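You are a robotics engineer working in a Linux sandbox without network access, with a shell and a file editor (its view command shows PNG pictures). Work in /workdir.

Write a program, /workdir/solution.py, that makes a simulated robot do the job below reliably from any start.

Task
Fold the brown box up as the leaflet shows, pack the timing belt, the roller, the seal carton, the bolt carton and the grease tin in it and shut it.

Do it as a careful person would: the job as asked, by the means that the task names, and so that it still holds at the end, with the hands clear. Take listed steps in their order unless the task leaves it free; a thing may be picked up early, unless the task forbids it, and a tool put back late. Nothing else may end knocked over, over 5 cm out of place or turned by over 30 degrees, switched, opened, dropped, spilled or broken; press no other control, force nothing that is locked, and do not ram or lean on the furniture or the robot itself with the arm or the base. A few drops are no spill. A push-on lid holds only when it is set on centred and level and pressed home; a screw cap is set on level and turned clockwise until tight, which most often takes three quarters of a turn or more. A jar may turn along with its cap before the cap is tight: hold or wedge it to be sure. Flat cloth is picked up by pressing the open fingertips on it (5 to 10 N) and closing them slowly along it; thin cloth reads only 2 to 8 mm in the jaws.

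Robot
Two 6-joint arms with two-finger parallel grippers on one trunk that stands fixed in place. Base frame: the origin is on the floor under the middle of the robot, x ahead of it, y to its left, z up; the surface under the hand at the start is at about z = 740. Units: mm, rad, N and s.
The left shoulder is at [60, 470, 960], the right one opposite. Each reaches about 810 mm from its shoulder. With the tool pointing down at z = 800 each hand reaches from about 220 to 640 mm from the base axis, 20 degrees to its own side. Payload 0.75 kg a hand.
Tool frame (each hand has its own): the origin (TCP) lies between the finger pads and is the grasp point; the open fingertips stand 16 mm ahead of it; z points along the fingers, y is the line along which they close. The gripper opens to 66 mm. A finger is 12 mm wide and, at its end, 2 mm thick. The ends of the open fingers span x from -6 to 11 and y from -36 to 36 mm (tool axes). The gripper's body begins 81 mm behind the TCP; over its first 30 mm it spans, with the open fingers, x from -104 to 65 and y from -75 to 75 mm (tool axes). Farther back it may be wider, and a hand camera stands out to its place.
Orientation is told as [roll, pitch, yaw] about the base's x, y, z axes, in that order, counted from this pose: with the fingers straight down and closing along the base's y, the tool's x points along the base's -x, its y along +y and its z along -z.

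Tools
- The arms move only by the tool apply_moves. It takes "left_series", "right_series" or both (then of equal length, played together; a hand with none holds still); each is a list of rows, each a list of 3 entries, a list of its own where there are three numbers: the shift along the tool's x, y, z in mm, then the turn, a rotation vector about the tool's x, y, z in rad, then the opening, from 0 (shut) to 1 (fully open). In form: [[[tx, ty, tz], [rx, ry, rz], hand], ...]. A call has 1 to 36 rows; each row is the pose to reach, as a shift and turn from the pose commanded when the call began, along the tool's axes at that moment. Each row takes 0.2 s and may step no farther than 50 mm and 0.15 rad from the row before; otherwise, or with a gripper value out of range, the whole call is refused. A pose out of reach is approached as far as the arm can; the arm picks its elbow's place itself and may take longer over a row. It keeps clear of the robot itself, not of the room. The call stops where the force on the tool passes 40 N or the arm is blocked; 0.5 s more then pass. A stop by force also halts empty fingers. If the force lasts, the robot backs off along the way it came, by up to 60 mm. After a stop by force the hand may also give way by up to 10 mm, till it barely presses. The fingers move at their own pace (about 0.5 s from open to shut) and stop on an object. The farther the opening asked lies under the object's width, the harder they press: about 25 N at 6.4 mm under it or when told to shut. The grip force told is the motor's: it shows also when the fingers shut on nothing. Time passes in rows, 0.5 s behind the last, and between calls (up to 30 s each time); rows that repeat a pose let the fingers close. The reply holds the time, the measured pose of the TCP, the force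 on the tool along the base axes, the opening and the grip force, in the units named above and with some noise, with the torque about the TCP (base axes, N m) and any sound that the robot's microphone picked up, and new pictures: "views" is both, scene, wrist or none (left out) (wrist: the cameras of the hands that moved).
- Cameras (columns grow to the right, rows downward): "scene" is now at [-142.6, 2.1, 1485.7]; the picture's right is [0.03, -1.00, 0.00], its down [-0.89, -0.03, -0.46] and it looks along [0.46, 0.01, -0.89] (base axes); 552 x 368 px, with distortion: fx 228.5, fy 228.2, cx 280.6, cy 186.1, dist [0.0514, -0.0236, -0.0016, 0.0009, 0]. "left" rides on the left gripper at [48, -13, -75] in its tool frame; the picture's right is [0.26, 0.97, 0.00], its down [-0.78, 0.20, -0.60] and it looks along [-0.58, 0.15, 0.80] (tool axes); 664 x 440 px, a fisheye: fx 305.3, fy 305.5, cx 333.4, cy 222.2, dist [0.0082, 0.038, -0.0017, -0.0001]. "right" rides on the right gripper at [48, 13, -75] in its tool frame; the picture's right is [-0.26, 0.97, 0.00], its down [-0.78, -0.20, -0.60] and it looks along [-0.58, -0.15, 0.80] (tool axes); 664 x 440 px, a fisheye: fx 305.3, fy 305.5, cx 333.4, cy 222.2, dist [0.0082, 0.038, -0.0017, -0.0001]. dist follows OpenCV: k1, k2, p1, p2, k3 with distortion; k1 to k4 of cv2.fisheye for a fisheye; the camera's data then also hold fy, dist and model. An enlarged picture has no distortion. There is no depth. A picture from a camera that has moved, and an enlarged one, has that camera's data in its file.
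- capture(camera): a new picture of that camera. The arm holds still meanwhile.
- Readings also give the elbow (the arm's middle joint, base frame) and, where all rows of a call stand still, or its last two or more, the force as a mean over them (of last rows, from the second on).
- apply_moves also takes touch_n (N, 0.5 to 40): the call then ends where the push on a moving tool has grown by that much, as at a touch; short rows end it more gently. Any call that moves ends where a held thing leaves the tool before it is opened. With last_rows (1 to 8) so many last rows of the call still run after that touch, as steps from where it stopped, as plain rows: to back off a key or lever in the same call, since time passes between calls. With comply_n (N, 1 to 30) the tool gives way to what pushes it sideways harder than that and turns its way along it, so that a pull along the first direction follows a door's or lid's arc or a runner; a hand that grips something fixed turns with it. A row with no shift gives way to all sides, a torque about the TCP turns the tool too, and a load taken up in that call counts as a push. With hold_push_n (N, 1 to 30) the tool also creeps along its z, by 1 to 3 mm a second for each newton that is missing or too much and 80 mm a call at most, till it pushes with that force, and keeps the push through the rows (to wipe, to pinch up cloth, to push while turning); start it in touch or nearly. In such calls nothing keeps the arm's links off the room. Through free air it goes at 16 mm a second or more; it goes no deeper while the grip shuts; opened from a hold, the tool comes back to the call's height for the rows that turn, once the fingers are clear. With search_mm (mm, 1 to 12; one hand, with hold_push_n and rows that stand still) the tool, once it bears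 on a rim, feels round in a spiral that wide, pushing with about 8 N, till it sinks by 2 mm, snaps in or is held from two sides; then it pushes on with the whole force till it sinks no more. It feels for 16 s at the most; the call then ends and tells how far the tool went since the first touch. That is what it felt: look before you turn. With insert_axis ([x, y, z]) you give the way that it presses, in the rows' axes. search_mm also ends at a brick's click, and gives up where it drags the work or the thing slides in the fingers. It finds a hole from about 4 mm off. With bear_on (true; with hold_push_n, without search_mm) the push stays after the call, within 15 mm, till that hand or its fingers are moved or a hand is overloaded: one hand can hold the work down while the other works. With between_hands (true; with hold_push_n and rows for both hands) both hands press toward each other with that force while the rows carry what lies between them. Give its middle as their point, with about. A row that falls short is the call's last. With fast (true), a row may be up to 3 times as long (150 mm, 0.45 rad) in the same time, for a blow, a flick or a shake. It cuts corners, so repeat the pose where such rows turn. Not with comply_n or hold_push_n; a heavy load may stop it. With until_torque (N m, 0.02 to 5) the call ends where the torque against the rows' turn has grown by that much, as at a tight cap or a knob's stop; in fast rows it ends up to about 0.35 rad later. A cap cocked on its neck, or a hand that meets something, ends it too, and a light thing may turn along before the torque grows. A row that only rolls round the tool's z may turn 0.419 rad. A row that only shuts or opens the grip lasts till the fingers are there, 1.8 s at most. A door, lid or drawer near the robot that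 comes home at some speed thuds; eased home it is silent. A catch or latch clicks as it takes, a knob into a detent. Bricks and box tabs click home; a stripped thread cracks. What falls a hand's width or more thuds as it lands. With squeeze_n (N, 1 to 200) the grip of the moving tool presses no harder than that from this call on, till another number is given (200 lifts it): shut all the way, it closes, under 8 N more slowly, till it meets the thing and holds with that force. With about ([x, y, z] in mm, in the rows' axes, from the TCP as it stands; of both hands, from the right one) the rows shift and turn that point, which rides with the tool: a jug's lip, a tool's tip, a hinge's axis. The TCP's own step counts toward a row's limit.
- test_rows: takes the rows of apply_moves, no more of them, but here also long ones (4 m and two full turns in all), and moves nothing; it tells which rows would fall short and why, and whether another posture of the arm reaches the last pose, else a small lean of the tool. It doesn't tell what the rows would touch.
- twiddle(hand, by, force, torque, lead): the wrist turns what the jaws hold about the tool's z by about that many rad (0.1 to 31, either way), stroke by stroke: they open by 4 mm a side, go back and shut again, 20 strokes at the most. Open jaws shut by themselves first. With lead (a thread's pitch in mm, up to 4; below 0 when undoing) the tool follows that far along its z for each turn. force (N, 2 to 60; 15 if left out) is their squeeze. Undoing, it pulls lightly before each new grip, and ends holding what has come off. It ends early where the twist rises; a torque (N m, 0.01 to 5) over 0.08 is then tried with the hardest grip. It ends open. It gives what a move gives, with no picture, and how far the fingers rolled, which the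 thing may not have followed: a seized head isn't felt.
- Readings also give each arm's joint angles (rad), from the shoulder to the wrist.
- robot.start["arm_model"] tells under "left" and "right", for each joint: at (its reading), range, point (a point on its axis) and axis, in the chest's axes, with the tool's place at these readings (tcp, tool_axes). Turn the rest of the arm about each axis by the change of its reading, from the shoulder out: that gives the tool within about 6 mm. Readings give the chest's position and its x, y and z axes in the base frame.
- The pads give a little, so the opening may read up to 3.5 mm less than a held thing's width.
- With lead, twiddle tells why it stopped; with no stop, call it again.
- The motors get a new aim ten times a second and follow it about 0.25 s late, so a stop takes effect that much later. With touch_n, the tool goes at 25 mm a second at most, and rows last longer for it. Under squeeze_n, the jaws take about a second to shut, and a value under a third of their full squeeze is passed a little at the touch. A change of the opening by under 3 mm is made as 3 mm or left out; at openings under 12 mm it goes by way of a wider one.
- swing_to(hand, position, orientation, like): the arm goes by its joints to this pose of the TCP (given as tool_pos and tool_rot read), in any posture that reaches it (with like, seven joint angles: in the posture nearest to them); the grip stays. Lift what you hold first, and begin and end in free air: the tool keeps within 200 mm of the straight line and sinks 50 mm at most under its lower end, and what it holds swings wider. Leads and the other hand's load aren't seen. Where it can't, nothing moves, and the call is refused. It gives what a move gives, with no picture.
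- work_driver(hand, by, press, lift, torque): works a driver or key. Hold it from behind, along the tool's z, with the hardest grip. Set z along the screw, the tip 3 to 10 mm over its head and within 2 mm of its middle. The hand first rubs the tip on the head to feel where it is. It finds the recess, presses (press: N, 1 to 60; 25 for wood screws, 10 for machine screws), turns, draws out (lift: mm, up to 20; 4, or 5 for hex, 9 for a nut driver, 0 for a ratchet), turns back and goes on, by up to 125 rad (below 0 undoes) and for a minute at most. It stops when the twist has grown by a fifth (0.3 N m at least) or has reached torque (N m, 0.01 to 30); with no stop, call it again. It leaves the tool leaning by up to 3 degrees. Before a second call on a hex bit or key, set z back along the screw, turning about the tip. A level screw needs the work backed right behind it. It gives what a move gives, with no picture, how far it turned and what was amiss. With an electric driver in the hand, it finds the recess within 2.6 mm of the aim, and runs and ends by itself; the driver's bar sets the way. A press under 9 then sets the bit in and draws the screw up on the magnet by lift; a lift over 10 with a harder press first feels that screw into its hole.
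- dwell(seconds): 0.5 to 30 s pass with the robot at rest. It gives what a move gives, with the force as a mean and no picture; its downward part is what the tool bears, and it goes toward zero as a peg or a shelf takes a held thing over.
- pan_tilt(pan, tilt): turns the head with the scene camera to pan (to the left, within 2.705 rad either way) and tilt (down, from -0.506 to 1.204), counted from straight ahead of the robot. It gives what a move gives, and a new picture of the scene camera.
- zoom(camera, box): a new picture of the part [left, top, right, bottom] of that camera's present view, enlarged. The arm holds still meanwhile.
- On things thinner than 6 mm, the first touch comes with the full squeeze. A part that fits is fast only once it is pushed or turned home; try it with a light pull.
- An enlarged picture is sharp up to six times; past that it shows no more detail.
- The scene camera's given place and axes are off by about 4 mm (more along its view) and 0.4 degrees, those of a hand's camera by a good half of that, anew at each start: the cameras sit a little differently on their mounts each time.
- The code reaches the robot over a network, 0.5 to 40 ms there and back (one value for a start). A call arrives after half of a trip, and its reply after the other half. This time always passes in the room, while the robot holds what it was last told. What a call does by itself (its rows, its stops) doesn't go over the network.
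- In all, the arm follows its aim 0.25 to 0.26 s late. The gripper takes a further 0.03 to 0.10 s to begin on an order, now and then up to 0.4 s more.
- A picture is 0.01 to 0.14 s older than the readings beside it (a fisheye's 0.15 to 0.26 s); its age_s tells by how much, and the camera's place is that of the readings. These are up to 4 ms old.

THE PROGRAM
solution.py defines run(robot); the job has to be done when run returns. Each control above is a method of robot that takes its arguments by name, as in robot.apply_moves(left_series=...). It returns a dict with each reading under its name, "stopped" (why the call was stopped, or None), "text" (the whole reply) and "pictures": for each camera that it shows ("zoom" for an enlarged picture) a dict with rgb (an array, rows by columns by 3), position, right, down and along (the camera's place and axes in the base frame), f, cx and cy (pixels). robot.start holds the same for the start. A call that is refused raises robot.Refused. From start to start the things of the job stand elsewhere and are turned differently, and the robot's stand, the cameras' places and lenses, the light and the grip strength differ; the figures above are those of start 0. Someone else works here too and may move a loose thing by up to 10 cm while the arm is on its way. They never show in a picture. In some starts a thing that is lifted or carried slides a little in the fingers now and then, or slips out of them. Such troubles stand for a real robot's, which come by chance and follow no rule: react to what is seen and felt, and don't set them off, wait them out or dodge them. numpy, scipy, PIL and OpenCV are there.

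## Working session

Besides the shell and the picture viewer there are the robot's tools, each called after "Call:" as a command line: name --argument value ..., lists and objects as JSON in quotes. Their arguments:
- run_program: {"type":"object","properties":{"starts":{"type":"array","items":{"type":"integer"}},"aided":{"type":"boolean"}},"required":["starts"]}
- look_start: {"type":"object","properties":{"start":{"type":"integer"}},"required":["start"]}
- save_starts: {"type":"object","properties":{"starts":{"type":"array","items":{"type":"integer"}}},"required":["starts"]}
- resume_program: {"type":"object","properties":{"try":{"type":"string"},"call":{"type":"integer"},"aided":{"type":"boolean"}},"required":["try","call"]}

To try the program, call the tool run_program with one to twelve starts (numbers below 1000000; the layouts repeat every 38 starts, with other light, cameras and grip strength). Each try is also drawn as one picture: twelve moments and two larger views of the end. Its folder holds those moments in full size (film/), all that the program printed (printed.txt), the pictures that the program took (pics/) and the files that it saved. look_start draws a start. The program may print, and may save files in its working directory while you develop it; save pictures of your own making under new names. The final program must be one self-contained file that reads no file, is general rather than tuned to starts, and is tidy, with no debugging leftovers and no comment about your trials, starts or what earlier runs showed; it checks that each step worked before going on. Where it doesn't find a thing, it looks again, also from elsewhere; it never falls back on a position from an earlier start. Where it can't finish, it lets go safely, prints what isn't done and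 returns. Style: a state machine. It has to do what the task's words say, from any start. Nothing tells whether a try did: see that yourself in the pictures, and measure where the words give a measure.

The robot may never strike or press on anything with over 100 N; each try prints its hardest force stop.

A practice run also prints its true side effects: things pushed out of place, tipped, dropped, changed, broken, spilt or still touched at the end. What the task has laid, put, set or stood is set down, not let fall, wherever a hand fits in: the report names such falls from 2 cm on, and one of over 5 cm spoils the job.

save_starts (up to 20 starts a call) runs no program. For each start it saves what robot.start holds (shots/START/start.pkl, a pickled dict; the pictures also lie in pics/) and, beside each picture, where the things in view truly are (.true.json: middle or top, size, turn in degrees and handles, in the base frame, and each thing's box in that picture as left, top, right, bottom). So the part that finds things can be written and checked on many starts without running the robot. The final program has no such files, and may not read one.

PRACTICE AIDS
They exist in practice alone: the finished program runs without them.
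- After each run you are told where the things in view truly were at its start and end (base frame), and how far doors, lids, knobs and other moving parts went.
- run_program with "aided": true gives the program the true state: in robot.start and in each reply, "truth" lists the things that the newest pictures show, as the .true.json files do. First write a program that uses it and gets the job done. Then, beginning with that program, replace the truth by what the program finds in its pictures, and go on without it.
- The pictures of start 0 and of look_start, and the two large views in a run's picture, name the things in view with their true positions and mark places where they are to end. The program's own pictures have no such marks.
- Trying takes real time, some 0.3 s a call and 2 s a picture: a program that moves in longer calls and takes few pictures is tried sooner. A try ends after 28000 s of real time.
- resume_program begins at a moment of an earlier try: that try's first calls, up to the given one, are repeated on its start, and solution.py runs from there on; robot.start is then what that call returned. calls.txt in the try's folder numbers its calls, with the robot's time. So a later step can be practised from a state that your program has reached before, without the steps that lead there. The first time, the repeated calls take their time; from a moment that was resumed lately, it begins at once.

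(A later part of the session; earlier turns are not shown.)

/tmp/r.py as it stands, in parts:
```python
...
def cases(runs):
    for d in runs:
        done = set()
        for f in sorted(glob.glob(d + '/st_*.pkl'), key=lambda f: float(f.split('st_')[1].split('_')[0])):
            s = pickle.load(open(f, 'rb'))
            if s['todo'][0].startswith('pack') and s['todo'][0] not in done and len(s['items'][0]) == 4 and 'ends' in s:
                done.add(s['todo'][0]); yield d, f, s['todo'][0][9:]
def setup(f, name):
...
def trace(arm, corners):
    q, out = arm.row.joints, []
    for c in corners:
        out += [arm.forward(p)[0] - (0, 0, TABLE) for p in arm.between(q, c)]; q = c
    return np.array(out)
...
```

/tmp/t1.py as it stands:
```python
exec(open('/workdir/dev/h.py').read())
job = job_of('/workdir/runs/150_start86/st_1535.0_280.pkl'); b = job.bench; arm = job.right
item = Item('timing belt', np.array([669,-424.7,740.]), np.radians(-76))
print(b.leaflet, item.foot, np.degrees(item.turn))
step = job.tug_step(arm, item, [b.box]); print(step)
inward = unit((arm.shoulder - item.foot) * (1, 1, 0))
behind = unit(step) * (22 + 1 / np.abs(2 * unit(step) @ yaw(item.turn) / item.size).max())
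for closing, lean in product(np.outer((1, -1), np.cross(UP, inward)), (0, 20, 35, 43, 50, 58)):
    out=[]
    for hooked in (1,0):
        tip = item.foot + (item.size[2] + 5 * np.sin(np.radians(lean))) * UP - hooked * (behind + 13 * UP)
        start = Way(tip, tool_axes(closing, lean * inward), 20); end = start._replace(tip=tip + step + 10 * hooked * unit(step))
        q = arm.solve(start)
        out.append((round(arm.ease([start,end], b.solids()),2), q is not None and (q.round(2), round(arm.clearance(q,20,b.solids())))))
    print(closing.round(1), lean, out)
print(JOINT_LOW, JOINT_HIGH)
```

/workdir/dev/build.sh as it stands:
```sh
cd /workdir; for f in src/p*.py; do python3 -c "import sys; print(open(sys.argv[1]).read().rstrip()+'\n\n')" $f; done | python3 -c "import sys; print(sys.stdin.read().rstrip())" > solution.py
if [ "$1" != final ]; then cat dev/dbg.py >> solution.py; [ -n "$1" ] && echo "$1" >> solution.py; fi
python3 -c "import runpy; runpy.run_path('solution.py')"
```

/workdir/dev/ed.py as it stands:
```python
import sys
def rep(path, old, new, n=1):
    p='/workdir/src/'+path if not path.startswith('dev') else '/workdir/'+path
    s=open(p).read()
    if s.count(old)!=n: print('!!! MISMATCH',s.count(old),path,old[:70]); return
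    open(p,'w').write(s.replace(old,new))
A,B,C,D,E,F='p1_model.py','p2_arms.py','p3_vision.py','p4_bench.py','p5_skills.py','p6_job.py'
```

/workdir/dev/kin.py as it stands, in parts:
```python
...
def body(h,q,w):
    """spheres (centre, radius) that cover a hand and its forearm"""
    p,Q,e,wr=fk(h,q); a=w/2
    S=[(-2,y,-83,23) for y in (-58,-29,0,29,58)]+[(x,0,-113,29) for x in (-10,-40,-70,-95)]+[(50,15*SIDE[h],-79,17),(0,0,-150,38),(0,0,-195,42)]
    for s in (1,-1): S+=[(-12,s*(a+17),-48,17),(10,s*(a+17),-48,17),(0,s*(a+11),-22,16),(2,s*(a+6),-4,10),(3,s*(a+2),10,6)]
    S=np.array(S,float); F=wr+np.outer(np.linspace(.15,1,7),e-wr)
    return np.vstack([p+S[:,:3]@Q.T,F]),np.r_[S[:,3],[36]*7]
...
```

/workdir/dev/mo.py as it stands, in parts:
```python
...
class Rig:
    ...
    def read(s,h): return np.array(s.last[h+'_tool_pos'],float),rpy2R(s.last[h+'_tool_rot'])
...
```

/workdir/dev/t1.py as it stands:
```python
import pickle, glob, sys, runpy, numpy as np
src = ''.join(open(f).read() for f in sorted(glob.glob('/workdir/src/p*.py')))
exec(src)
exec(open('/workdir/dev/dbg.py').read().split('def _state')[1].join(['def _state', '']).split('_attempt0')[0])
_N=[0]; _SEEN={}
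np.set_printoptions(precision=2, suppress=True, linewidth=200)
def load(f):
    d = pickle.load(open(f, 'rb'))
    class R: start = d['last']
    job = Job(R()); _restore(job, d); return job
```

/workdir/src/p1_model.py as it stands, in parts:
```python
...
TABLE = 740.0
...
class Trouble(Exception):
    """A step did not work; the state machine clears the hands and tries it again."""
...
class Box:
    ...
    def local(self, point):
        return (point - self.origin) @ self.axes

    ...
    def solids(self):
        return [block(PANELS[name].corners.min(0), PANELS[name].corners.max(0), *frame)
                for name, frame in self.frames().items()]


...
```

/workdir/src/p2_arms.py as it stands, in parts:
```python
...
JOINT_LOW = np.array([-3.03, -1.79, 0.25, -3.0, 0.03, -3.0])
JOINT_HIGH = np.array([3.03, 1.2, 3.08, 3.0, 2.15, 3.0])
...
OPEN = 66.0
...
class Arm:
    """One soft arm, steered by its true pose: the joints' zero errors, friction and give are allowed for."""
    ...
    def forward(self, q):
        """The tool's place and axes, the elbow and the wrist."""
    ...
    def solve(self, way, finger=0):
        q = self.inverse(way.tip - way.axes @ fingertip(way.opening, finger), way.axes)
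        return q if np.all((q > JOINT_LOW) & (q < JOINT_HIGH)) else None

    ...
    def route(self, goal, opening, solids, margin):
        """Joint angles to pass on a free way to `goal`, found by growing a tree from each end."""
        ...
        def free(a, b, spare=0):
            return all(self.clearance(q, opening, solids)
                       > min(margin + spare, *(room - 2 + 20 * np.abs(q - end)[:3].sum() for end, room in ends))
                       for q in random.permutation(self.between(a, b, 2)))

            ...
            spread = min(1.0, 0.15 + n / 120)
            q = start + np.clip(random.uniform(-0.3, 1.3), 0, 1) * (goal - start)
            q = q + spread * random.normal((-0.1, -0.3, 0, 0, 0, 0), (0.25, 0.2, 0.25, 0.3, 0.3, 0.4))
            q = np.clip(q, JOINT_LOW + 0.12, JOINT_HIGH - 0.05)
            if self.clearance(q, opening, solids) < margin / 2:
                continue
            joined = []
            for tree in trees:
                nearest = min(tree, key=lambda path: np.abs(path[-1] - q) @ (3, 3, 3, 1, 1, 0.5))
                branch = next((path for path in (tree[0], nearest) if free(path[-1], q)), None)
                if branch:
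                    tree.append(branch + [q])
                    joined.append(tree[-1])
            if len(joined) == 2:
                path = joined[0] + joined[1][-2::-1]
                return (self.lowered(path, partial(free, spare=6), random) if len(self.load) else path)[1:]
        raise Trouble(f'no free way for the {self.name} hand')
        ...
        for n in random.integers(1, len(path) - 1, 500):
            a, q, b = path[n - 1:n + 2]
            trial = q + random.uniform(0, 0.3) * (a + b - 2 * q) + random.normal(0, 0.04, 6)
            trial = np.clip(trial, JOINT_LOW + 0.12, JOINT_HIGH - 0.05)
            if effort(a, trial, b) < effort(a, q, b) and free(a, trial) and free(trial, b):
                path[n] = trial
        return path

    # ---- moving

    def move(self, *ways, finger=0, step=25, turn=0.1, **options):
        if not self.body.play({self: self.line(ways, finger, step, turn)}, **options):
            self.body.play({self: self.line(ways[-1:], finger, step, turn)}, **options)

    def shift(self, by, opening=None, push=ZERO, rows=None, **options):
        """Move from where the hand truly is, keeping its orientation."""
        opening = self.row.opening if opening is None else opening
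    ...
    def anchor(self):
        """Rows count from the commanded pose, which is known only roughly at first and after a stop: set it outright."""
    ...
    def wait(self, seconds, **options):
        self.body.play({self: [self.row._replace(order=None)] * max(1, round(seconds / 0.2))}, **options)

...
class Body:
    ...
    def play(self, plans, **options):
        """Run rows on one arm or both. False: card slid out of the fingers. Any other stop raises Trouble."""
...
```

```bash
cd /workdir && cat > /tmp/r2.py <<'E'
__name__ = 'x'
exec(open('/tmp/r.py').read())
def make(power, rounds, iters, sig):
    def lowered(self, path, free, random):
        lowest = min(self.forward(q)[0][2] for q in (path[0], path[-1]))
        def effort(a, q, b):
            joints = np.vstack([np.linspace(a, q, 4), np.linspace(q, b, 4)[1:]])
            heights = np.array([max(lowest, self.forward(q)[0][2]) - TABLE for q in joints]) ** power
            return np.linalg.norm(np.diff(joints, axis=0) * (3, 3, 3, 1, 1, 0.5), axis=1) @ (heights[1:] + heights[:-1])
        for _ in range(rounds):
            path = [*(q for a, b in zip(path, path[1:]) for q in (a, (a + b) / 2)), path[-1]]
            for n in random.integers(1, len(path) - 1, iters):
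                a, q, b = path[n - 1:n + 2]
                trial = q + random.uniform(0, 0.3) * (a + b - 2 * q) + random.normal(0, sig, 6)
                trial = np.clip(trial, JOINT_LOW + 0.12, JOINT_HIGH - 0.05)
                if effort(a, trial, b) < effort(a, q, b) and free(a, trial) and free(trial, b):
                    path[n] = trial
        return path
    return lowered
C = [r for d, f, name in cases(sorted(glob.glob('runs/157_*')) + sorted(glob.glob('runs/152_*'))[:4]) if name not in ('timing belt', 'roller') for r in [setup(f, name)] if r]
for cfg in ((1, 1, 500, .04), (3, 1, 500, .04), (3, 1, 600, (.04,.04,.04,.1,.1,.2)), (3, 2, 600, (.04,.04,.04,.1,.1,.2)), (2, 2, 1500, (.04,.04,.04,.1,.1,.2))):
    Arm.lowered = make(*cfg); out = []; t = time.time()
    for job, arm, item, a, to in C:
        path = trace(arm, arm.route(arm.solve(to), item.size[1], job.bench.solids(box=True), 15)); out.append((path[:, 2].max(), path[:, 2].mean(), len(path)))
    out = np.array(out); print(cfg, 'top', np.percentile(out[:, 0], (10, 50, 90, 100)).round(), 'mean', out[:, 1].mean().round(), 'rows', out[:, 2].mean().round(), 't %.1f' % ((time.time() - t) / len(C)), flush=True)
E
python3 /tmp/r2.py
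```

```text
(1, 1, 500, 0.04) top [126. 195. 259. 282.] mean 132.0 rows 28.0 t 0.8
(3, 1, 500, 0.04) top [118. 201. 265. 282.] mean 132.0 rows 28.0 t 0.7
(3, 1, 600, (0.04, 0.04, 0.04, 0.1, 0.1, 0.2)) top [108. 190. 242. 282.] mean 119.0 rows 31.0 t 0.9
(3, 2, 600, (0.04, 0.04, 0.04, 0.1, 0.1, 0.2)) top [107. 183. 241. 282.] mean 112.0 rows 35.0 t 1.3
(2, 2, 1500, (0.04, 0.04, 0.04, 0.1, 0.1, 0.2)) top [107. 134. 233. 277.] mean 110.0 rows 35.0 t 2.7
```

```bash
cd /workdir && python3 - <<'E'
exec(open('/workdir/dev/ed.py').read())
s = open(B).read()
i, j = s.index('    def lowered('), s.index('    # ---- moving')
s = s[:i] + '''    def lowered(self, path, free, random):
        """The path pulled short and low, as far as it stays free, so that a load that slips does not fall far."""
        lowest = min(self.forward(q)[0][2] for q in (path[0], path[-1]))

        def risk(a, q, b):
            joints = np.vstack([np.linspace(a, q, 4), np.linspace(q, b, 4)[1:]])
            falls = np.array([max(lowest, self.forward(q)[0][2]) - TABLE for q in joints]) ** 2
            return np.linalg.norm(np.diff(joints, axis=0) * JOINT_SWEEP, axis=1) @ (falls[1:] + falls[:-1])

        for _ in range(2):
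            path = [*(q for a, b in zip(path, path[1:]) for q in (a, (a + b) / 2)), path[-1]]
            for n in random.integers(1, len(path) - 1, 1200):
                a, q, b = path[n - 1:n + 2]
                trial = q + random.uniform(0, 0.3) * (a + b - 2 * q) + random.normal(0, 0.11 / JOINT_SWEEP)
                trial = np.clip(trial, JOINT_LOW + 0.12, JOINT_HIGH - 0.05)
                if risk(a, trial, b) < risk(a, q, b) and free(a, trial) and free(trial, b):
                    path[n] = trial
        return path

''' + s[j:]
s = s.replace("np.abs(path[-1] - q) @ (3, 3, 3, 1, 1, 0.5)", "np.abs(path[-1] - q) @ JOINT_SWEEP")
open(B, 'w').write(s)
E
sed -n 1,26p src/p2_arms.py
```

```text
# ------------------------------------------------------------------------------------------- the arms

UPPER_ARM, ELBOW_BEND, FOREARM, WRIST = np.hypot(59.55, 300), np.arctan2(59.55, 300), 300.0, 200.0
JOINT_LOW = np.array([-3.03, -1.79, 0.25, -3.0, 0.03, -3.0])
JOINT_HIGH = np.array([3.03, 1.2, 3.08, 3.0, 2.15, 3.0])
COMPLIANCE = np.array([15, 3.3, 3.8, 11, 4.5, 80]) * 1e-3     # rad per N m
LAG_UP = np.array([2, 6, 6, 2, 1, 3]) * 1e-3                  # how far a joint stays behind its aim, rising
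LAG_DOWN = np.array([-2, -19, -6, -2, -6, -2]) * 1e-3         # and falling
WEIGHT = np.array([0, 7.5, 7.5, 7.5, 0, 0])                   # N at the hand under which a joint sags
FINGERS_DOWN = np.diag([-1.0, 1.0, -1.0])
OPEN = 66.0
PLATFORM_EDGE, PLATFORM_TOP = 185.0, 813.0
OWN_BODY = [block((-400, -700, 600), (PLATFORM_EDGE, 700, PLATFORM_TOP)),
            block((0, 410, 800), (120, 530, 1000)), block((0, -530, 800), (120, -410, 1000))]

HAND_SPHERES = np.array([(-2, y, -83, 21) for y in (-57, -29, 0, 29, 57)]
                        + [(x, 0, -113, 28) for x in (-10, -40, -68, -92)]
                        + [(50, 0, -80, 24), (0, 0, -150, 38), (0, 0, -195, 42)], float)
FINGER_SPHERES = np.array([(-14, 14, -48, 15), (10, 14, -48, 15), (0, 9, -24, 14), (2, 6, -5, 9), (3, 2, 10, 6)], float)

# A pose on a straight way: a fingertip's place, the tool's axes, the opening, the force to exert, the rows to take.
Way = namedtuple('Way', 'tip axes opening push rows', defaults=(ZERO, None))
# One row: the true joint angles wanted, the lag and push allowed for, the opening, the joint angles to ask for.
Row = namedtuple('Row', 'joints lag push opening order')

Traceback (most recent call last):
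  File "<stdin>", line 2, in <module>
FileNotFoundError: [Errno 2] No such file or directory: 'p2_arms.py'
```

```bash
cd /workdir && cat dev/ed.py; python3 - <<'E'
exec(open('/workdir/dev/ed.py').read())
P = '/workdir/src/p2_arms.py'
s = open(P).read()
i, j = s.index('    def lowered('), s.index('    # ---- moving')
s = s[:i] + '''    def lowered(self, path, free, random):
        """The path pulled short and low, as far as it stays free, so that a load that slips does not fall far."""
        lowest = min(self.forward(q)[0][2] for q in (path[0], path[-1]))

        def risk(a, q, b):
            joints = np.vstack([np.linspace(a, q, 4), np.linspace(q, b, 4)[1:]])
            falls = np.array([max(lowest, self.forward(q)[0][2]) - TABLE for q in joints]) ** 2
            return np.linalg.norm(np.diff(joints, axis=0) * JOINT_SWEEP, axis=1) @ (falls[1:] + falls[:-1])

        for _ in range(2):
            path = [*(q for a, b in zip(path, path[1:]) for q in (a, (a + b) / 2)), path[-1]]
            for n in random.integers(1, len(path) - 1, 1200):
                a, q, b = path[n - 1:n + 2]
                trial = q + random.uniform(0, 0.3) * (a + b - 2 * q) + random.normal(0, 0.11 / JOINT_SWEEP)
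                trial = np.clip(trial, JOINT_LOW + 0.12, JOINT_HIGH - 0.05)
                if risk(a, trial, b) < risk(a, q, b) and free(a, trial) and free(trial, b):
                    path[n] = trial
        return path

''' + s[j:]
s = s.replace("np.abs(path[-1] - q) @ (3, 3, 3, 1, 1, 0.5)", "np.abs(path[-1] - q) @ JOINT_SWEEP")
s = s.replace("COMPLIANCE = np", "JOINT_SWEEP = np.array([3, 3, 3, 1, 1, 0.5])                  # how far each joint moves the hand, relatively\nCOMPLIANCE = np")
open(P, 'w').write(s)
E
python3 /tmp/r.py $(ls -d runs/157_* | head -10) | grep " l rows" | awk '{printf "%s/%s/%s ", $(NF-6), $(NF-8), $NF}'
cat > dev/x7.py <<'E'
# practice only: let go of a part somewhere on its way, to try the recovery
_travel0 = Arm.travel; _DROPS = Counter(); _RNG = []
def _travel(s, way, solids, finger=0, margin=15):
    job = _JOB[0]; state = job.todo[0]
    if not _RNG: _RNG.append(np.random.default_rng(SEED + int(abs(job.bench.leaflet).sum() + 100 * abs(s.offsets).sum())))
    if not (len(s.load) and state.startswith('pack') and not _DROPS[state] and _RNG[0].random() < CHANCE[s.name]):
        return _travel0(s, way, solids, finger, margin)
    _DROPS[state] += 1; play = s.body.play
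    def cut(plans, **o):
        rows = plans[s]
        if len(rows) < 8: return play(plans, **o)
        k = _RNG[0].integers(2, len(rows)); rows = rows[:k] + [r._replace(opening=OPEN) for r in (rows[k:] + rows[-1:] * 3)[:3]]
        print(f'DROP {state[9:]} at', (s.forward(rows[k + 1].joints)[0] - (0, 0, TABLE)).round(), f'{k}/{len(plans[s])}')
        play({s: rows}); s.load = s.load[:0]; s.wait(1)
        job.body.robot.capture(camera='scene'); t = job.body.robot.now.get(state[9:])
        print('LANDED', t and (np.array(t['centre']) - (0, 0, TABLE), 'tilt', t.get('tilt'), 'in box frame', job.bench.box.local(np.array(t['centre'])).round()))
        raise Trouble('DROPPED')
    s.body.play = cut
    try: return _travel0(s, way, solids, finger, margin)
    finally: del s.body.play
def _travel_outer(s, way, solids, finger=0, margin=15):
    if len(s.load) and s.adrift: s.anchor()
    return _travel(s, way, solids, finger, margin)
Arm.travel = _travel_outer
CHANCE = {'left': 0.9, 'right': 0.5}
E
sh dev/build.sh "MAX_FAIL=30;SEED=0;exec(open('/workdir/dev/x7.py').read())"
```

```text
import sys
def rep(path, old, new, n=1):
    p='/workdir/src/'+path if not path.startswith('dev') else '/workdir/'+path
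    s=open(p).read()
    if s.count(old)!=n: print('!!! MISMATCH',s.count(old),path,old[:70]); return
    open(p,'w').write(s.replace(old,new))
A,B,C,D,E,F='p1_model.py','p2_arms.py','p3_vision.py','p4_bench.py','p5_skills.py','p6_job.py'
187/32/2.0 196/31/2.5 115/42/1.8 173/49/2.3 108/38/1.7 140/27/1.9 191/28/2.0 264/50/3.0 120/25/1.6 128/35/3.0 118/35/2.0 196/35/2.0 177/35/3.0 118/28/1.7 205/34/2.0 190/35/2.1 100/38/1.9 232/36/2.3 196/32/2.9 127/37/1.8 170/28/2.6 246/36/2.1 100/38/2.3 
```

Call:
run_program --starts '[0,1,2,3,4,5,6,7,8,9,10,11]' --aided true

```text
start 0: the program ran to its end; ended at 8 s after 10 calls; force stops 0; side effects: none; picture: runs/171_start0/film.png
truly, at the start (base frame, mm): brown box middle [386.0, -140.0, 741.0], turned -10.0 degrees; timing belt middle [377.0, -413.0, 753.0], turned -6.0 degrees; brown box inside top [387.0, -138.0, 743.0], turned -10.0 degrees; roller middle [679.0, -340.0, 753.0], turned 98.0 degrees; seal carton middle [429.0, 380.0, 751.0], turned -71.0 degrees; bolt carton middle [488.0, 258.0, 752.0], turned 88.0 degrees; grease tin middle [315.0, 238.0, 752.0], turned 60.0 degrees; brown box front wall middle [366.0, -254.0, 741.0], turned to -0.0 degrees (shut 90.0, open 0.0); brown box wall top middle [362.0, -281.0, 741.0], turned to -0.0 degrees (shut 90.0, open 0.0); brown box inner wall middle [357.0, -308.0, 741.0], turned to 0.0 degrees (shut 90.0, open 0.0); brown box left lid wing middle [312.0, 106.0, 741.0], turned to 0.0 degrees (shut 90.0, open 0.0); brown box left front ear middle [242.0, -234.0, 741.0], turned to -0.0 degrees (shut 90.0, open 0.0); brown box left side middle [263.0, -118.0, 741.0], turned to 0.0 degrees (shut 90.0, open 0.0); brown box right front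 ear middle [490.0, -278.0, 741.0], turned to -0.0 degrees (shut 90.0, open 0.0); brown box right side middle [510.0, -162.0, 741.0], turned to 0.0 degrees (shut 90.0, open 0.0); brown box lid middle [426.0, 83.0, 741.0], turned to 0.0 degrees (shut 90.0, open 0.0)
truly, at the end (base frame, mm): brown box middle [386.0, -140.0, 741.0], turned -10.0 degrees; timing belt middle [377.0, -413.0, 753.0], turned -6.0 degrees; brown box inside top [387.0, -138.0, 743.0], turned -10.0 degrees; roller middle [679.0, -340.0, 753.0], turned 98.0 degrees; seal carton middle [429.0, 380.0, 751.0], turned -71.0 degrees; bolt carton middle [488.0, 258.0, 752.0], turned 88.0 degrees; grease tin middle [315.0, 238.0, 752.0], turned 60.0 degrees; brown box left lid wing middle [312.0, 106.0, 741.0], turned to 0.0 degrees (shut 90.0, open 0.0); brown box front wall middle [366.0, -254.0, 741.0], turned to -0.0 degrees (shut 90.0, open 0.0); brown box wall top middle [362.0, -281.0, 741.0], turned to -0.0 degrees (shut 90.0, open 0.0); brown box lid middle [426.0, 83.0, 741.0], turned to 0.0 degrees (shut 90.0, open 0.0); brown box inner wall middle [357.0, -308.0, 741.0], turned to 0.0 degrees (shut 90.0, open 0.0); brown box lid flap middle [444.0, 187.0, 741.0], turned to 0.0 degrees (shut 90.0, open 0.0); brown box left front ear middle [242.0, -234.0, 741.0], turned to -0.0 degrees (shut 90.0, open 0.0); brown box left side middle [263.0, -118.0, 741.0], turned to 0.0 degrees (shut 90.0, open 0.0); brown box left back ear middle [283.0, -5.0, 741.0], turned to 0.0 degrees (shut 90.0, open 0.0)
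truly, parts that move: brown box front wall turns from 90 (shut) to 0 (open) degrees: -0 at the start, -0 to -0 on the way, -0 at the end; brown box wall top turns from 90 (shut) to 0 (open) degrees: -0 at the start, -0 to -0 on the way, -0 at the end; brown box inner wall turns from 90 (shut) to 0 (open) degrees: 0 at the start, 0 to 0 on the way, 0 at the end; brown box left lid wing turns from 90 (shut) to 0 (open) degrees: 0 at the start, 0 to 0 on the way, 0 at the end; brown box left front ear turns from 90 (shut) to 0 (open) degrees: -0 at the start, -0 to -0 on the way, -0 at the end; brown box left side turns from 90 (shut) to 0 (open) degrees: 0 at the start, 0 to 0 on the way, 0 at the end; brown box right front ear turns from 90 (shut) to 0 (open) degrees: -0 at the start, -0 to -0 on the way, -0 at the end; brown box right side turns from 90 (shut) to 0 (open) degrees: 0 at the start, 0 to 0 on the way, 0 at the end

start 1: the program ran to its end; ended at 10 s after 11 calls; force stops 0; side effects: none; picture: runs/171_start1/film.png
truly, at the start (base frame, mm): brown box middle [422.0, -105.0, 741.0], turned -4.0 degrees; timing belt middle [437.0, -501.0, 753.0], turned -66.0 degrees; brown box inside top [422.0, -104.0, 743.0], turned -4.0 degrees; roller middle [279.0, -335.0, 753.0], turned -10.0 degrees; seal carton middle [477.0, 392.0, 751.0], turned 101.0 degrees; bolt carton middle [693.0, 340.0, 752.0], turned -98.0 degrees; grease tin middle [298.0, 277.0, 752.0], turned 91.0 degrees; brown box lid middle [439.0, 120.0, 741.0], turned to 0.0 degrees (shut 90.0, open 0.0); brown box left lid wing middle [324.0, 132.0, 741.0], turned to 0.0 degrees (shut 90.0, open 0.0); brown box back wall middle [431.0, 10.0, 741.0], turned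 to -0.0 degrees (shut 90.0, open 0.0); brown box lid flap middle [447.0, 226.0, 741.0], turned to 0.0 degrees (shut 90.0, open 0.0); brown box left back ear middle [306.0, 19.0, 741.0], turned to 0.0 degrees (shut 90.0, open 0.0); brown box right lid wing middle [555.0, 115.0, 741.0], turned to 0.0 degrees (shut 90.0, open 0.0); brown box right back ear middle [556.0, 0.0, 741.0], turned to 0.0 degrees (shut 90.0, open 0.0); brown box front wall middle [413.0, -221.0, 741.0], turned to -0.0 degrees (shut 90.0, open 0.0); brown box wall top middle [411.0, -248.0, 741.0], turned to -0.0 degrees (shut 90.0, open 0.0)
truly, at the end (base frame, mm): brown box middle [422.0, -105.0, 741.0], turned -4.0 degrees; timing belt middle [437.0, -501.0, 753.0], turned -66.0 degrees; brown box inside top [422.0, -104.0, 743.0], turned -4.0 degrees; roller middle [279.0, -335.0, 753.0], turned -10.0 degrees; seal carton middle [477.0, 392.0, 751.0], turned 101.0 degrees; bolt carton middle [693.0, 340.0, 752.0], turned -98.0 degrees; grease tin middle [298.0, 277.0, 752.0], turned 91.0 degrees; brown box lid middle [439.0, 120.0, 741.0], turned to 0.0 degrees (shut 90.0, open 0.0); brown box left lid wing middle [324.0, 132.0, 741.0], turned to 0.0 degrees (shut 90.0, open 0.0); brown box back wall middle [431.0, 10.0, 741.0], turned to -0.0 degrees (shut 90.0, open 0.0); brown box lid flap middle [447.0, 226.0, 741.0], turned to 0.0 degrees (shut 90.0, open 0.0); brown box front wall middle [413.0, -221.0, 741.0], turned to -0.0 degrees (shut 90.0, open 0.0); brown box wall top middle [411.0, -248.0, 741.0], turned to -0.0 degrees (shut 90.0, open 0.0); brown box left front ear middle [288.0, -213.0, 741.0], turned to -0.0 degrees (shut 90.0, open 0.0); brown box left back ear middle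 [306.0, 19.0, 741.0], turned to 0.0 degrees (shut 90.0, open 0.0); brown box inner wall middle [409.0, -275.0, 741.0], turned to 0.0 degrees (shut 90.0, open 0.0)
truly, parts that move: brown box lid turns from 90 (shut) to 0 (open) degrees: 0 at the start, 0 to 0 on the way, 0 at the end; brown box left lid wing turns from 90 (shut) to 0 (open) degrees: 0 at the start, 0 to 0 on the way, 0 at the end; brown box back wall turns from 90 (shut) to 0 (open) degrees: -0 at the start, -0 to -0 on the way, -0 at the end; brown box lid flap turns from 90 (shut) to 0 (open) degrees: 0 at the start, 0 to 0 on the way, 0 at the end; brown box left back ear turns from 90 (shut) to 0 (open) degrees: 0 at the start, 0 to 0 on the way, 0 at the end; brown box right lid wing turns from 90 (shut) to 0 (open) degrees: 0 at the start, 0 to 0 on the way, 0 at the end; brown box right back ear turns from 90 (shut) to 0 (open) degrees: 0 at the start, 0 to 0 on the way, 0 at the end; brown box front wall turns from 90 (shut) to 0 (open) degrees: -0 at the start, -0 to -0 on the way, -0 at the end

start 2: the program ran to its end; ended at 8 s after 10 calls; force stops 0; side effects: none; picture: runs/171_start2/film.png
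truly, at the start (base frame, mm): brown box middle [449.0, -161.0, 741.0], turned 22.0 degrees; timing belt middle [586.0, -441.0, 753.0], turned 124.0 degrees; brown box inside top [449.0, -160.0, 743.0], turned 22.0 degrees; roller middle [352.0, -389.0, 753.0], turned 175.0 degrees; seal carton middle [553.0, 197.0, 751.0], turned -159.0 degrees; bolt carton middle [350.0, 249.0, 752.0], turned -121.0 degrees; grease tin middle [645.0, 351.0, 752.0], turned 112.0 degrees; brown box lid middle [365.0, 49.0, 741.0], turned to 0.0 degrees (shut 90.0, open 0.0); brown box lid flap middle [326.0, 147.0, 741.0], turned to 0.0 degrees (shut 90.0, open 0.0); brown box left lid wing middle [257.0, 9.0, 741.0], turned to 0.0 degrees (shut 90.0, open 0.0); brown box right lid wing middle [472.0, 95.0, 741.0], turned to 0.0 degrees (shut 90.0, open 0.0); brown box back wall middle [406.0, -54.0, 741.0], turned to -0.0 degrees (shut 90.0, open 0.0); brown box left back ear middle [290.0, -101.0, 741.0], turned to 0.0 degrees (shut 90.0, open 0.0); brown box right back ear middle [523.0, -8.0, 741.0], turned to 0.0 degrees (shut 90.0, open 0.0); brown box left side middle [333.0, -208.0, 741.0], turned to 0.0 degrees (shut 90.0, open 0.0); brown box left front ear middle [377.0, -317.0, 741.0], turned to -0.0 degrees (shut 90.0, open 0.0)
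truly, at the end (base frame, mm): brown box middle [449.0, -161.0, 741.0], turned 22.0 degrees; timing belt middle [586.0, -441.0, 753.0], turned 124.0 degrees; brown box inside top [449.0, -160.0, 743.0], turned 22.0 degrees; roller middle [352.0, -389.0, 753.0], turned 175.0 degrees; seal carton middle [553.0, 197.0, 751.0], turned -159.0 degrees; bolt carton middle [350.0, 249.0, 752.0], turned -121.0 degrees; grease tin middle [645.0, 351.0, 752.0], turned 112.0 degrees; brown box lid middle [365.0, 49.0, 741.0], turned to 0.0 degrees (shut 90.0, open 0.0); brown box lid flap middle [326.0, 147.0, 741.0], turned to 0.0 degrees (shut 90.0, open 0.0); brown box left lid wing middle [257.0, 9.0, 741.0], turned to 0.0 degrees (shut 90.0, open 0.0); brown box right lid wing middle [472.0, 95.0, 741.0], turned to 0.0 degrees (shut 90.0, open 0.0); brown box back wall middle [406.0, -54.0, 741.0], turned to -0.0 degrees (shut 90.0, open 0.0); brown box left back ear middle [290.0, -101.0, 741.0], turned to 0.0 degrees (shut 90.0, open 0.0); brown box left side middle [333.0, -208.0, 741.0], turned to 0.0 degrees (shut 90.0, open 0.0); brown box right back ear middle [523.0, -8.0, 741.0], turned to 0.0 degrees (shut 90.0, open 0.0); brown box left front ear middle [377.0, -317.0, 741.0], turned to -0.0 degrees (shut 90.0, open 0.0)
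truly, parts that move: brown box lid turns from 90 (shut) to 0 (open) degrees: 0 at the start, 0 to 0 on the way, 0 at the end; brown box lid flap turns from 90 (shut) to 0 (open) degrees: 0 at the start, 0 to 0 on the way, 0 at the end; brown box left lid wing turns from 90 (shut) to 0 (open) degrees: 0 at the start, 0 to 0 on the way, 0 at the end; brown box right lid wing turns from 90 (shut) to 0 (open) degrees: 0 at the start, 0 to 0 on the way, 0 at the end; brown box back wall turns from 90 (shut) to 0 (open) degrees: -0 at the start, -0 to -0 on the way, -0 at the end; brown box left back ear turns from 90 (shut) to 0 (open) degrees: 0 at the start, 0 to 0 on the way, 0 at the end; brown box right back ear turns from 90 (shut) to 0 (open) degrees: 0 at the start, 0 to 0 on the way, 0 at the end; brown box left side turns from 90 (shut) to 0 (open) degrees: 0 at the start, 0 to 0 on the way, 0 at the end

start 3: the program ran to its end; ended at 7 s after 9 calls; force stops 0; side effects: none; picture: runs/171_start3/film.png
truly, at the start (base frame, mm): brown box middle [471.0, -46.0, 741.0], turned -5.0 degrees; timing belt middle [647.0, -276.0, 753.0], turned -160.0 degrees; brown box inside top [471.0, -44.0, 743.0], turned -5.0 degrees; roller middle [495.0, -353.0, 753.0], turned -121.0 degrees; seal carton middle [696.0, 361.0, 751.0], turned 65.0 degrees; bolt carton middle [570.0, 406.0, 752.0], turned -100.0 degrees; grease tin middle [358.0, 323.0, 752.0], turned 149.0 degrees; brown box left front ear middle [336.0, -152.0, 741.0], turned to -0.0 degrees (shut 90.0, open 0.0); brown box left side middle [346.0, -35.0, 741.0], turned to 0.0 degrees (shut 90.0, open 0.0); brown box left back ear middle [355.0, 80.0, 741.0], turned to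 0.0 degrees (shut 90.0, open 0.0); brown box left lid wing middle [375.0, 193.0, 741.0], turned to 0.0 degrees (shut 90.0, open 0.0); brown box front wall middle [461.0, -161.0, 741.0], turned to -0.0 degrees (shut 90.0, open 0.0); brown box wall top middle [459.0, -188.0, 741.0], turned to -0.0 degrees (shut 90.0, open 0.0); brown box inner wall middle [456.0, -215.0, 741.0], turned to 0.0 degrees (shut 90.0, open 0.0); brown box back wall middle [480.0, 70.0, 741.0], turned to -0.0 degrees (shut 90.0, open 0.0); brown box lid middle [490.0, 180.0, 741.0], turned to 0.0 degrees (shut 90.0, open 0.0)
truly, at the end (base frame, mm): brown box middle [471.0, -46.0, 741.0], turned -5.0 degrees; timing belt middle [647.0, -276.0, 753.0], turned -160.0 degrees; brown box inside top [471.0, -44.0, 743.0], turned -5.0 degrees; roller middle [495.0, -353.0, 753.0], turned -121.0 degrees; seal carton middle [696.0, 361.0, 751.0], turned 65.0 degrees; bolt carton middle [570.0, 406.0, 752.0], turned -100.0 degrees; grease tin middle [358.0, 323.0, 752.0], turned 149.0 degrees; brown box left front ear middle [336.0, -152.0, 741.0], turned to -0.0 degrees (shut 90.0, open 0.0); brown box left side middle [346.0, -35.0, 741.0], turned to 0.0 degrees (shut 90.0, open 0.0); brown box left back ear middle [355.0, 80.0, 741.0], turned to 0.0 degrees (shut 90.0, open 0.0); brown box left lid wing middle [375.0, 193.0, 741.0], turned to 0.0 degrees (shut 90.0, open 0.0); brown box front wall middle [461.0, -161.0, 741.0], turned to -0.0 degrees (shut 90.0, open 0.0); brown box wall top middle [459.0, -188.0, 741.0], turned to -0.0 degrees (shut 90.0, open 0.0); brown box inner wall middle [456.0, -215.0, 741.0], turned to 0.0 degrees (shut 90.0, open 0.0); brown box back wall middle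 [480.0, 70.0, 741.0], turned to -0.0 degrees (shut 90.0, open 0.0); brown box lid middle [490.0, 180.0, 741.0], turned to 0.0 degrees (shut 90.0, open 0.0)
truly, parts that move: brown box left front ear turns from 90 (shut) to 0 (open) degrees: -0 at the start, -0 to -0 on the way, -0 at the end; brown box left side turns from 90 (shut) to 0 (open) degrees: 0 at the start, 0 to 0 on the way, 0 at the end; brown box left back ear turns from 90 (shut) to 0 (open) degrees: 0 at the start, 0 to 0 on the way, 0 at the end; brown box left lid wing turns from 90 (shut) to 0 (open) degrees: 0 at the start, 0 to 0 on the way, 0 at the end; brown box front wall turns from 90 (shut) to 0 (open) degrees: -0 at the start, -0 to -0 on the way, -0 at the end; brown box wall top turns from 90 (shut) to 0 (open) degrees: -0 at the start, -0 to -0 on the way, -0 at the end; brown box inner wall turns from 90 (shut) to 0 (open) degrees: 0 at the start, 0 to 0 on the way, 0 at the end; brown box back wall turns from 90 (shut) to 0 (open) degrees: -0 at the start, -0 to -0 on the way, -0 at the end

start 4: the program ran to its end; ended at 8 s after 10 calls; force stops 0; side effects: none; picture: runs/171_start4/film.png
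truly, at the start (base frame, mm): brown box middle [346.0, -86.0, 741.0], turned -12.0 degrees; timing belt middle [657.0, -327.0, 753.0], turned -144.0 degrees; brown box inside top [346.0, -85.0, 743.0], turned -12.0 degrees; roller middle [399.0, -413.0, 753.0], turned -76.0 degrees; seal carton middle [380.0, 447.0, 751.0], turned 168.0 degrees; bolt carton middle [367.0, 325.0, 752.0], turned 3.0 degrees; grease tin middle [564.0, 351.0, 752.0], turned -109.0 degrees; brown box front wall middle [322.0, -200.0, 741.0], turned to -0.0 degrees (shut 90.0, open 0.0); brown box wall top middle [317.0, -227.0, 741.0], turned to -0.0 degrees (shut 90.0, open 0.0); brown box left side middle [222.0, -61.0, 741.0], turned to 0.0 degrees (shut 90.0, open 0.0); brown box right side middle [469.0, -111.0, 741.0], turned to 0.0 degrees (shut 90.0, open 0.0); brown box back wall middle [369.0, 27.0, 741.0], turned to -0.0 degrees (shut 90.0, open 0.0); brown box inner wall middle [312.0, -253.0, 741.0], turned to 0.0 degrees (shut 90.0, open 0.0); brown box left front ear middle [199.0, -176.0, 741.0], turned to -0.0 degrees (shut 90.0, open 0.0); brown box right front ear middle [445.0, -226.0, 741.0], turned to -0.0 degrees (shut 90.0, open 0.0); brown box left back ear middle [246.0, 52.0, 741.0], turned to 0.0 degrees (shut 90.0, open 0.0)
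truly, at the end (base frame, mm): brown box middle [346.0, -86.0, 741.0], turned -12.0 degrees; timing belt middle [657.0, -327.0, 753.0], turned -144.0 degrees; brown box inside top [346.0, -85.0, 743.0], turned -12.0 degrees; roller middle [399.0, -413.0, 753.0], turned -76.0 degrees; seal carton middle [380.0, 447.0, 751.0], turned 168.0 degrees; bolt carton middle [367.0, 325.0, 752.0], turned 3.0 degrees; grease tin middle [564.0, 351.0, 752.0], turned -109.0 degrees; brown box front wall middle [322.0, -200.0, 741.0], turned to -0.0 degrees (shut 90.0, open 0.0); brown box wall top middle [317.0, -227.0, 741.0], turned to -0.0 degrees (shut 90.0, open 0.0); brown box left side middle [222.0, -61.0, 741.0], turned to 0.0 degrees (shut 90.0, open 0.0); brown box right side middle [469.0, -111.0, 741.0], turned to 0.0 degrees (shut 90.0, open 0.0); brown box back wall middle [369.0, 27.0, 741.0], turned to -0.0 degrees (shut 90.0, open 0.0); brown box inner wall middle [312.0, -253.0, 741.0], turned to 0.0 degrees (shut 90.0, open 0.0); brown box left front ear middle [199.0, -176.0, 741.0], turned to -0.0 degrees (shut 90.0, open 0.0); brown box right front ear middle [445.0, -226.0, 741.0], turned to -0.0 degrees (shut 90.0, open 0.0); brown box lid flap middle [412.0, 239.0, 741.0], turned to 0.0 degrees (shut 90.0, open 0.0)
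truly, parts that move: brown box front wall turns from 90 (shut) to 0 (open) degrees: -0 at the start, -0 to -0 on the way, -0 at the end; brown box wall top turns from 90 (shut) to 0 (open) degrees: -0 at the start, -0 to -0 on the way, -0 at the end; brown box left side turns from 90 (shut) to 0 (open) degrees: 0 at the start, 0 to 0 on the way, 0 at the end; brown box right side turns from 90 (shut) to 0 (open) degrees: 0 at the start, 0 to 0 on the way, 0 at the end; brown box back wall turns from 90 (shut) to 0 (open) degrees: -0 at the start, -0 to -0 on the way, -0 at the end; brown box inner wall turns from 90 (shut) to 0 (open) degrees: 0 at the start, 0 to 0 on the way, 0 at the end; brown box left front ear turns from 90 (shut) to 0 (open) degrees: -0 at the start, -0 to -0 on the way, -0 at the end; brown box right front ear turns from 90 (shut) to 0 (open) degrees: -0 at the start, -0 to -0 on the way, -0 at the end

start 5: the program ran to its end; ended at 7 s after 9 calls; force stops 0; side effects: none; picture: runs/171_start5/film.png
truly, at the start (base frame, mm): brown box middle [308.0, -122.0, 741.0], turned 1.0 degrees; timing belt middle [408.0, -385.0, 753.0], turned -127.0 degrees; brown box inside top [308.0, -120.0, 743.0], turned 1.0 degrees; roller middle [512.0, -302.0, 753.0], turned -93.0 degrees; seal carton middle [299.0, 355.0, 751.0], turned -32.0 degrees; bolt carton middle [604.0, 267.0, 752.0], turned -135.0 degrees; grease tin middle [457.0, 260.0, 752.0], turned -174.0 degrees; brown box front wall middle [309.0, -238.0, 741.0], turned to -0.0 degrees (shut 90.0, open 0.0); brown box lid middle [304.0, 104.0, 741.0], turned to 0.0 degrees (shut 90.0, open 0.0); brown box right front ear middle [435.0, -238.0, 741.0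], turned to -0.0 degrees (shut 90.0, open 0.0); brown box lid flap middle [303.0, 210.0, 741.0], turned to 0.0 degrees (shut 90.0, open 0.0); brown box wall top middle [310.0, -265.0, 741.0], turned to -0.0 degrees (shut 90.0, open 0.0); brown box right side middle [433.0, -120.0, 741.0], turned to 0.0 degrees (shut 90.0, open 0.0); brown box inner wall middle [310.0, -292.0, 741.0], turned to 0.0 degrees (shut 90.0, open 0.0); brown box right lid wing middle [420.0, 109.0, 741.0], turned to 0.0 degrees (shut 90.0, open 0.0); brown box left lid wing middle [188.0, 106.0, 741.0], turned to 0.0 degrees (shut 90.0, open 0.0)
truly, at the end (base frame, mm): brown box middle [308.0, -122.0, 741.0], turned 1.0 degrees; timing belt middle [408.0, -385.0, 753.0], turned -127.0 degrees; brown box inside top [308.0, -120.0, 743.0], turned 1.0 degrees; roller middle [512.0, -302.0, 753.0], turned -93.0 degrees; seal carton middle [299.0, 355.0, 751.0], turned -32.0 degrees; bolt carton middle [604.0, 267.0, 752.0], turned -135.0 degrees; grease tin middle [457.0, 260.0, 752.0], turned -174.0 degrees; brown box lid middle [304.0, 104.0, 741.0], turned to 0.0 degrees (shut 90.0, open 0.0); brown box front wall middle [309.0, -238.0, 741.0], turned to -0.0 degrees (shut 90.0, open 0.0); brown box right front ear middle [435.0, -238.0, 741.0], turned to -0.0 degrees (shut 90.0, open 0.0); brown box lid flap middle [303.0, 210.0, 741.0], turned to 0.0 degrees (shut 90.0, open 0.0); brown box wall top middle [310.0, -265.0, 741.0], turned to -0.0 degrees (shut 90.0, open 0.0); brown box right side middle [433.0, -120.0, 741.0], turned to 0.0 degrees (shut 90.0, open 0.0); brown box right lid wing middle [420.0, 109.0, 741.0], turned to 0.0 degrees (shut 90.0, open 0.0); brown box inner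 wall middle [310.0, -292.0, 741.0], turned to 0.0 degrees (shut 90.0, open 0.0); brown box left lid wing middle [188.0, 106.0, 741.0], turned to 0.0 degrees (shut 90.0, open 0.0)
truly, parts that move: brown box front wall turns from 90 (shut) to 0 (open) degrees: -0 at the start, -0 to -0 on the way, -0 at the end; brown box lid turns from 90 (shut) to 0 (open) degrees: 0 at the start, 0 to 0 on the way, 0 at the end; brown box right front ear turns from 90 (shut) to 0 (open) degrees: -0 at the start, -0 to -0 on the way, -0 at the end; brown box lid flap turns from 90 (shut) to 0 (open) degrees: 0 at the start, 0 to 0 on the way, 0 at the end; brown box wall top turns from 90 (shut) to 0 (open) degrees: -0 at the start, -0 to -0 on the way, -0 at the end; brown box right side turns from 90 (shut) to 0 (open) degrees: 0 at the start, 0 to 0 on the way, 0 at the end; brown box inner wall turns from 90 (shut) to 0 (open) degrees: 0 at the start, 0 to 0 on the way, 0 at the end; brown box right lid wing turns from 90 (shut) to 0 (open) degrees: 0 at the start, 0 to 0 on the way, 0 at the end

start 6: the program ran to its end; ended at 9 s after 11 calls; force stops 0; side effects: none; picture: runs/171_start6/film.png
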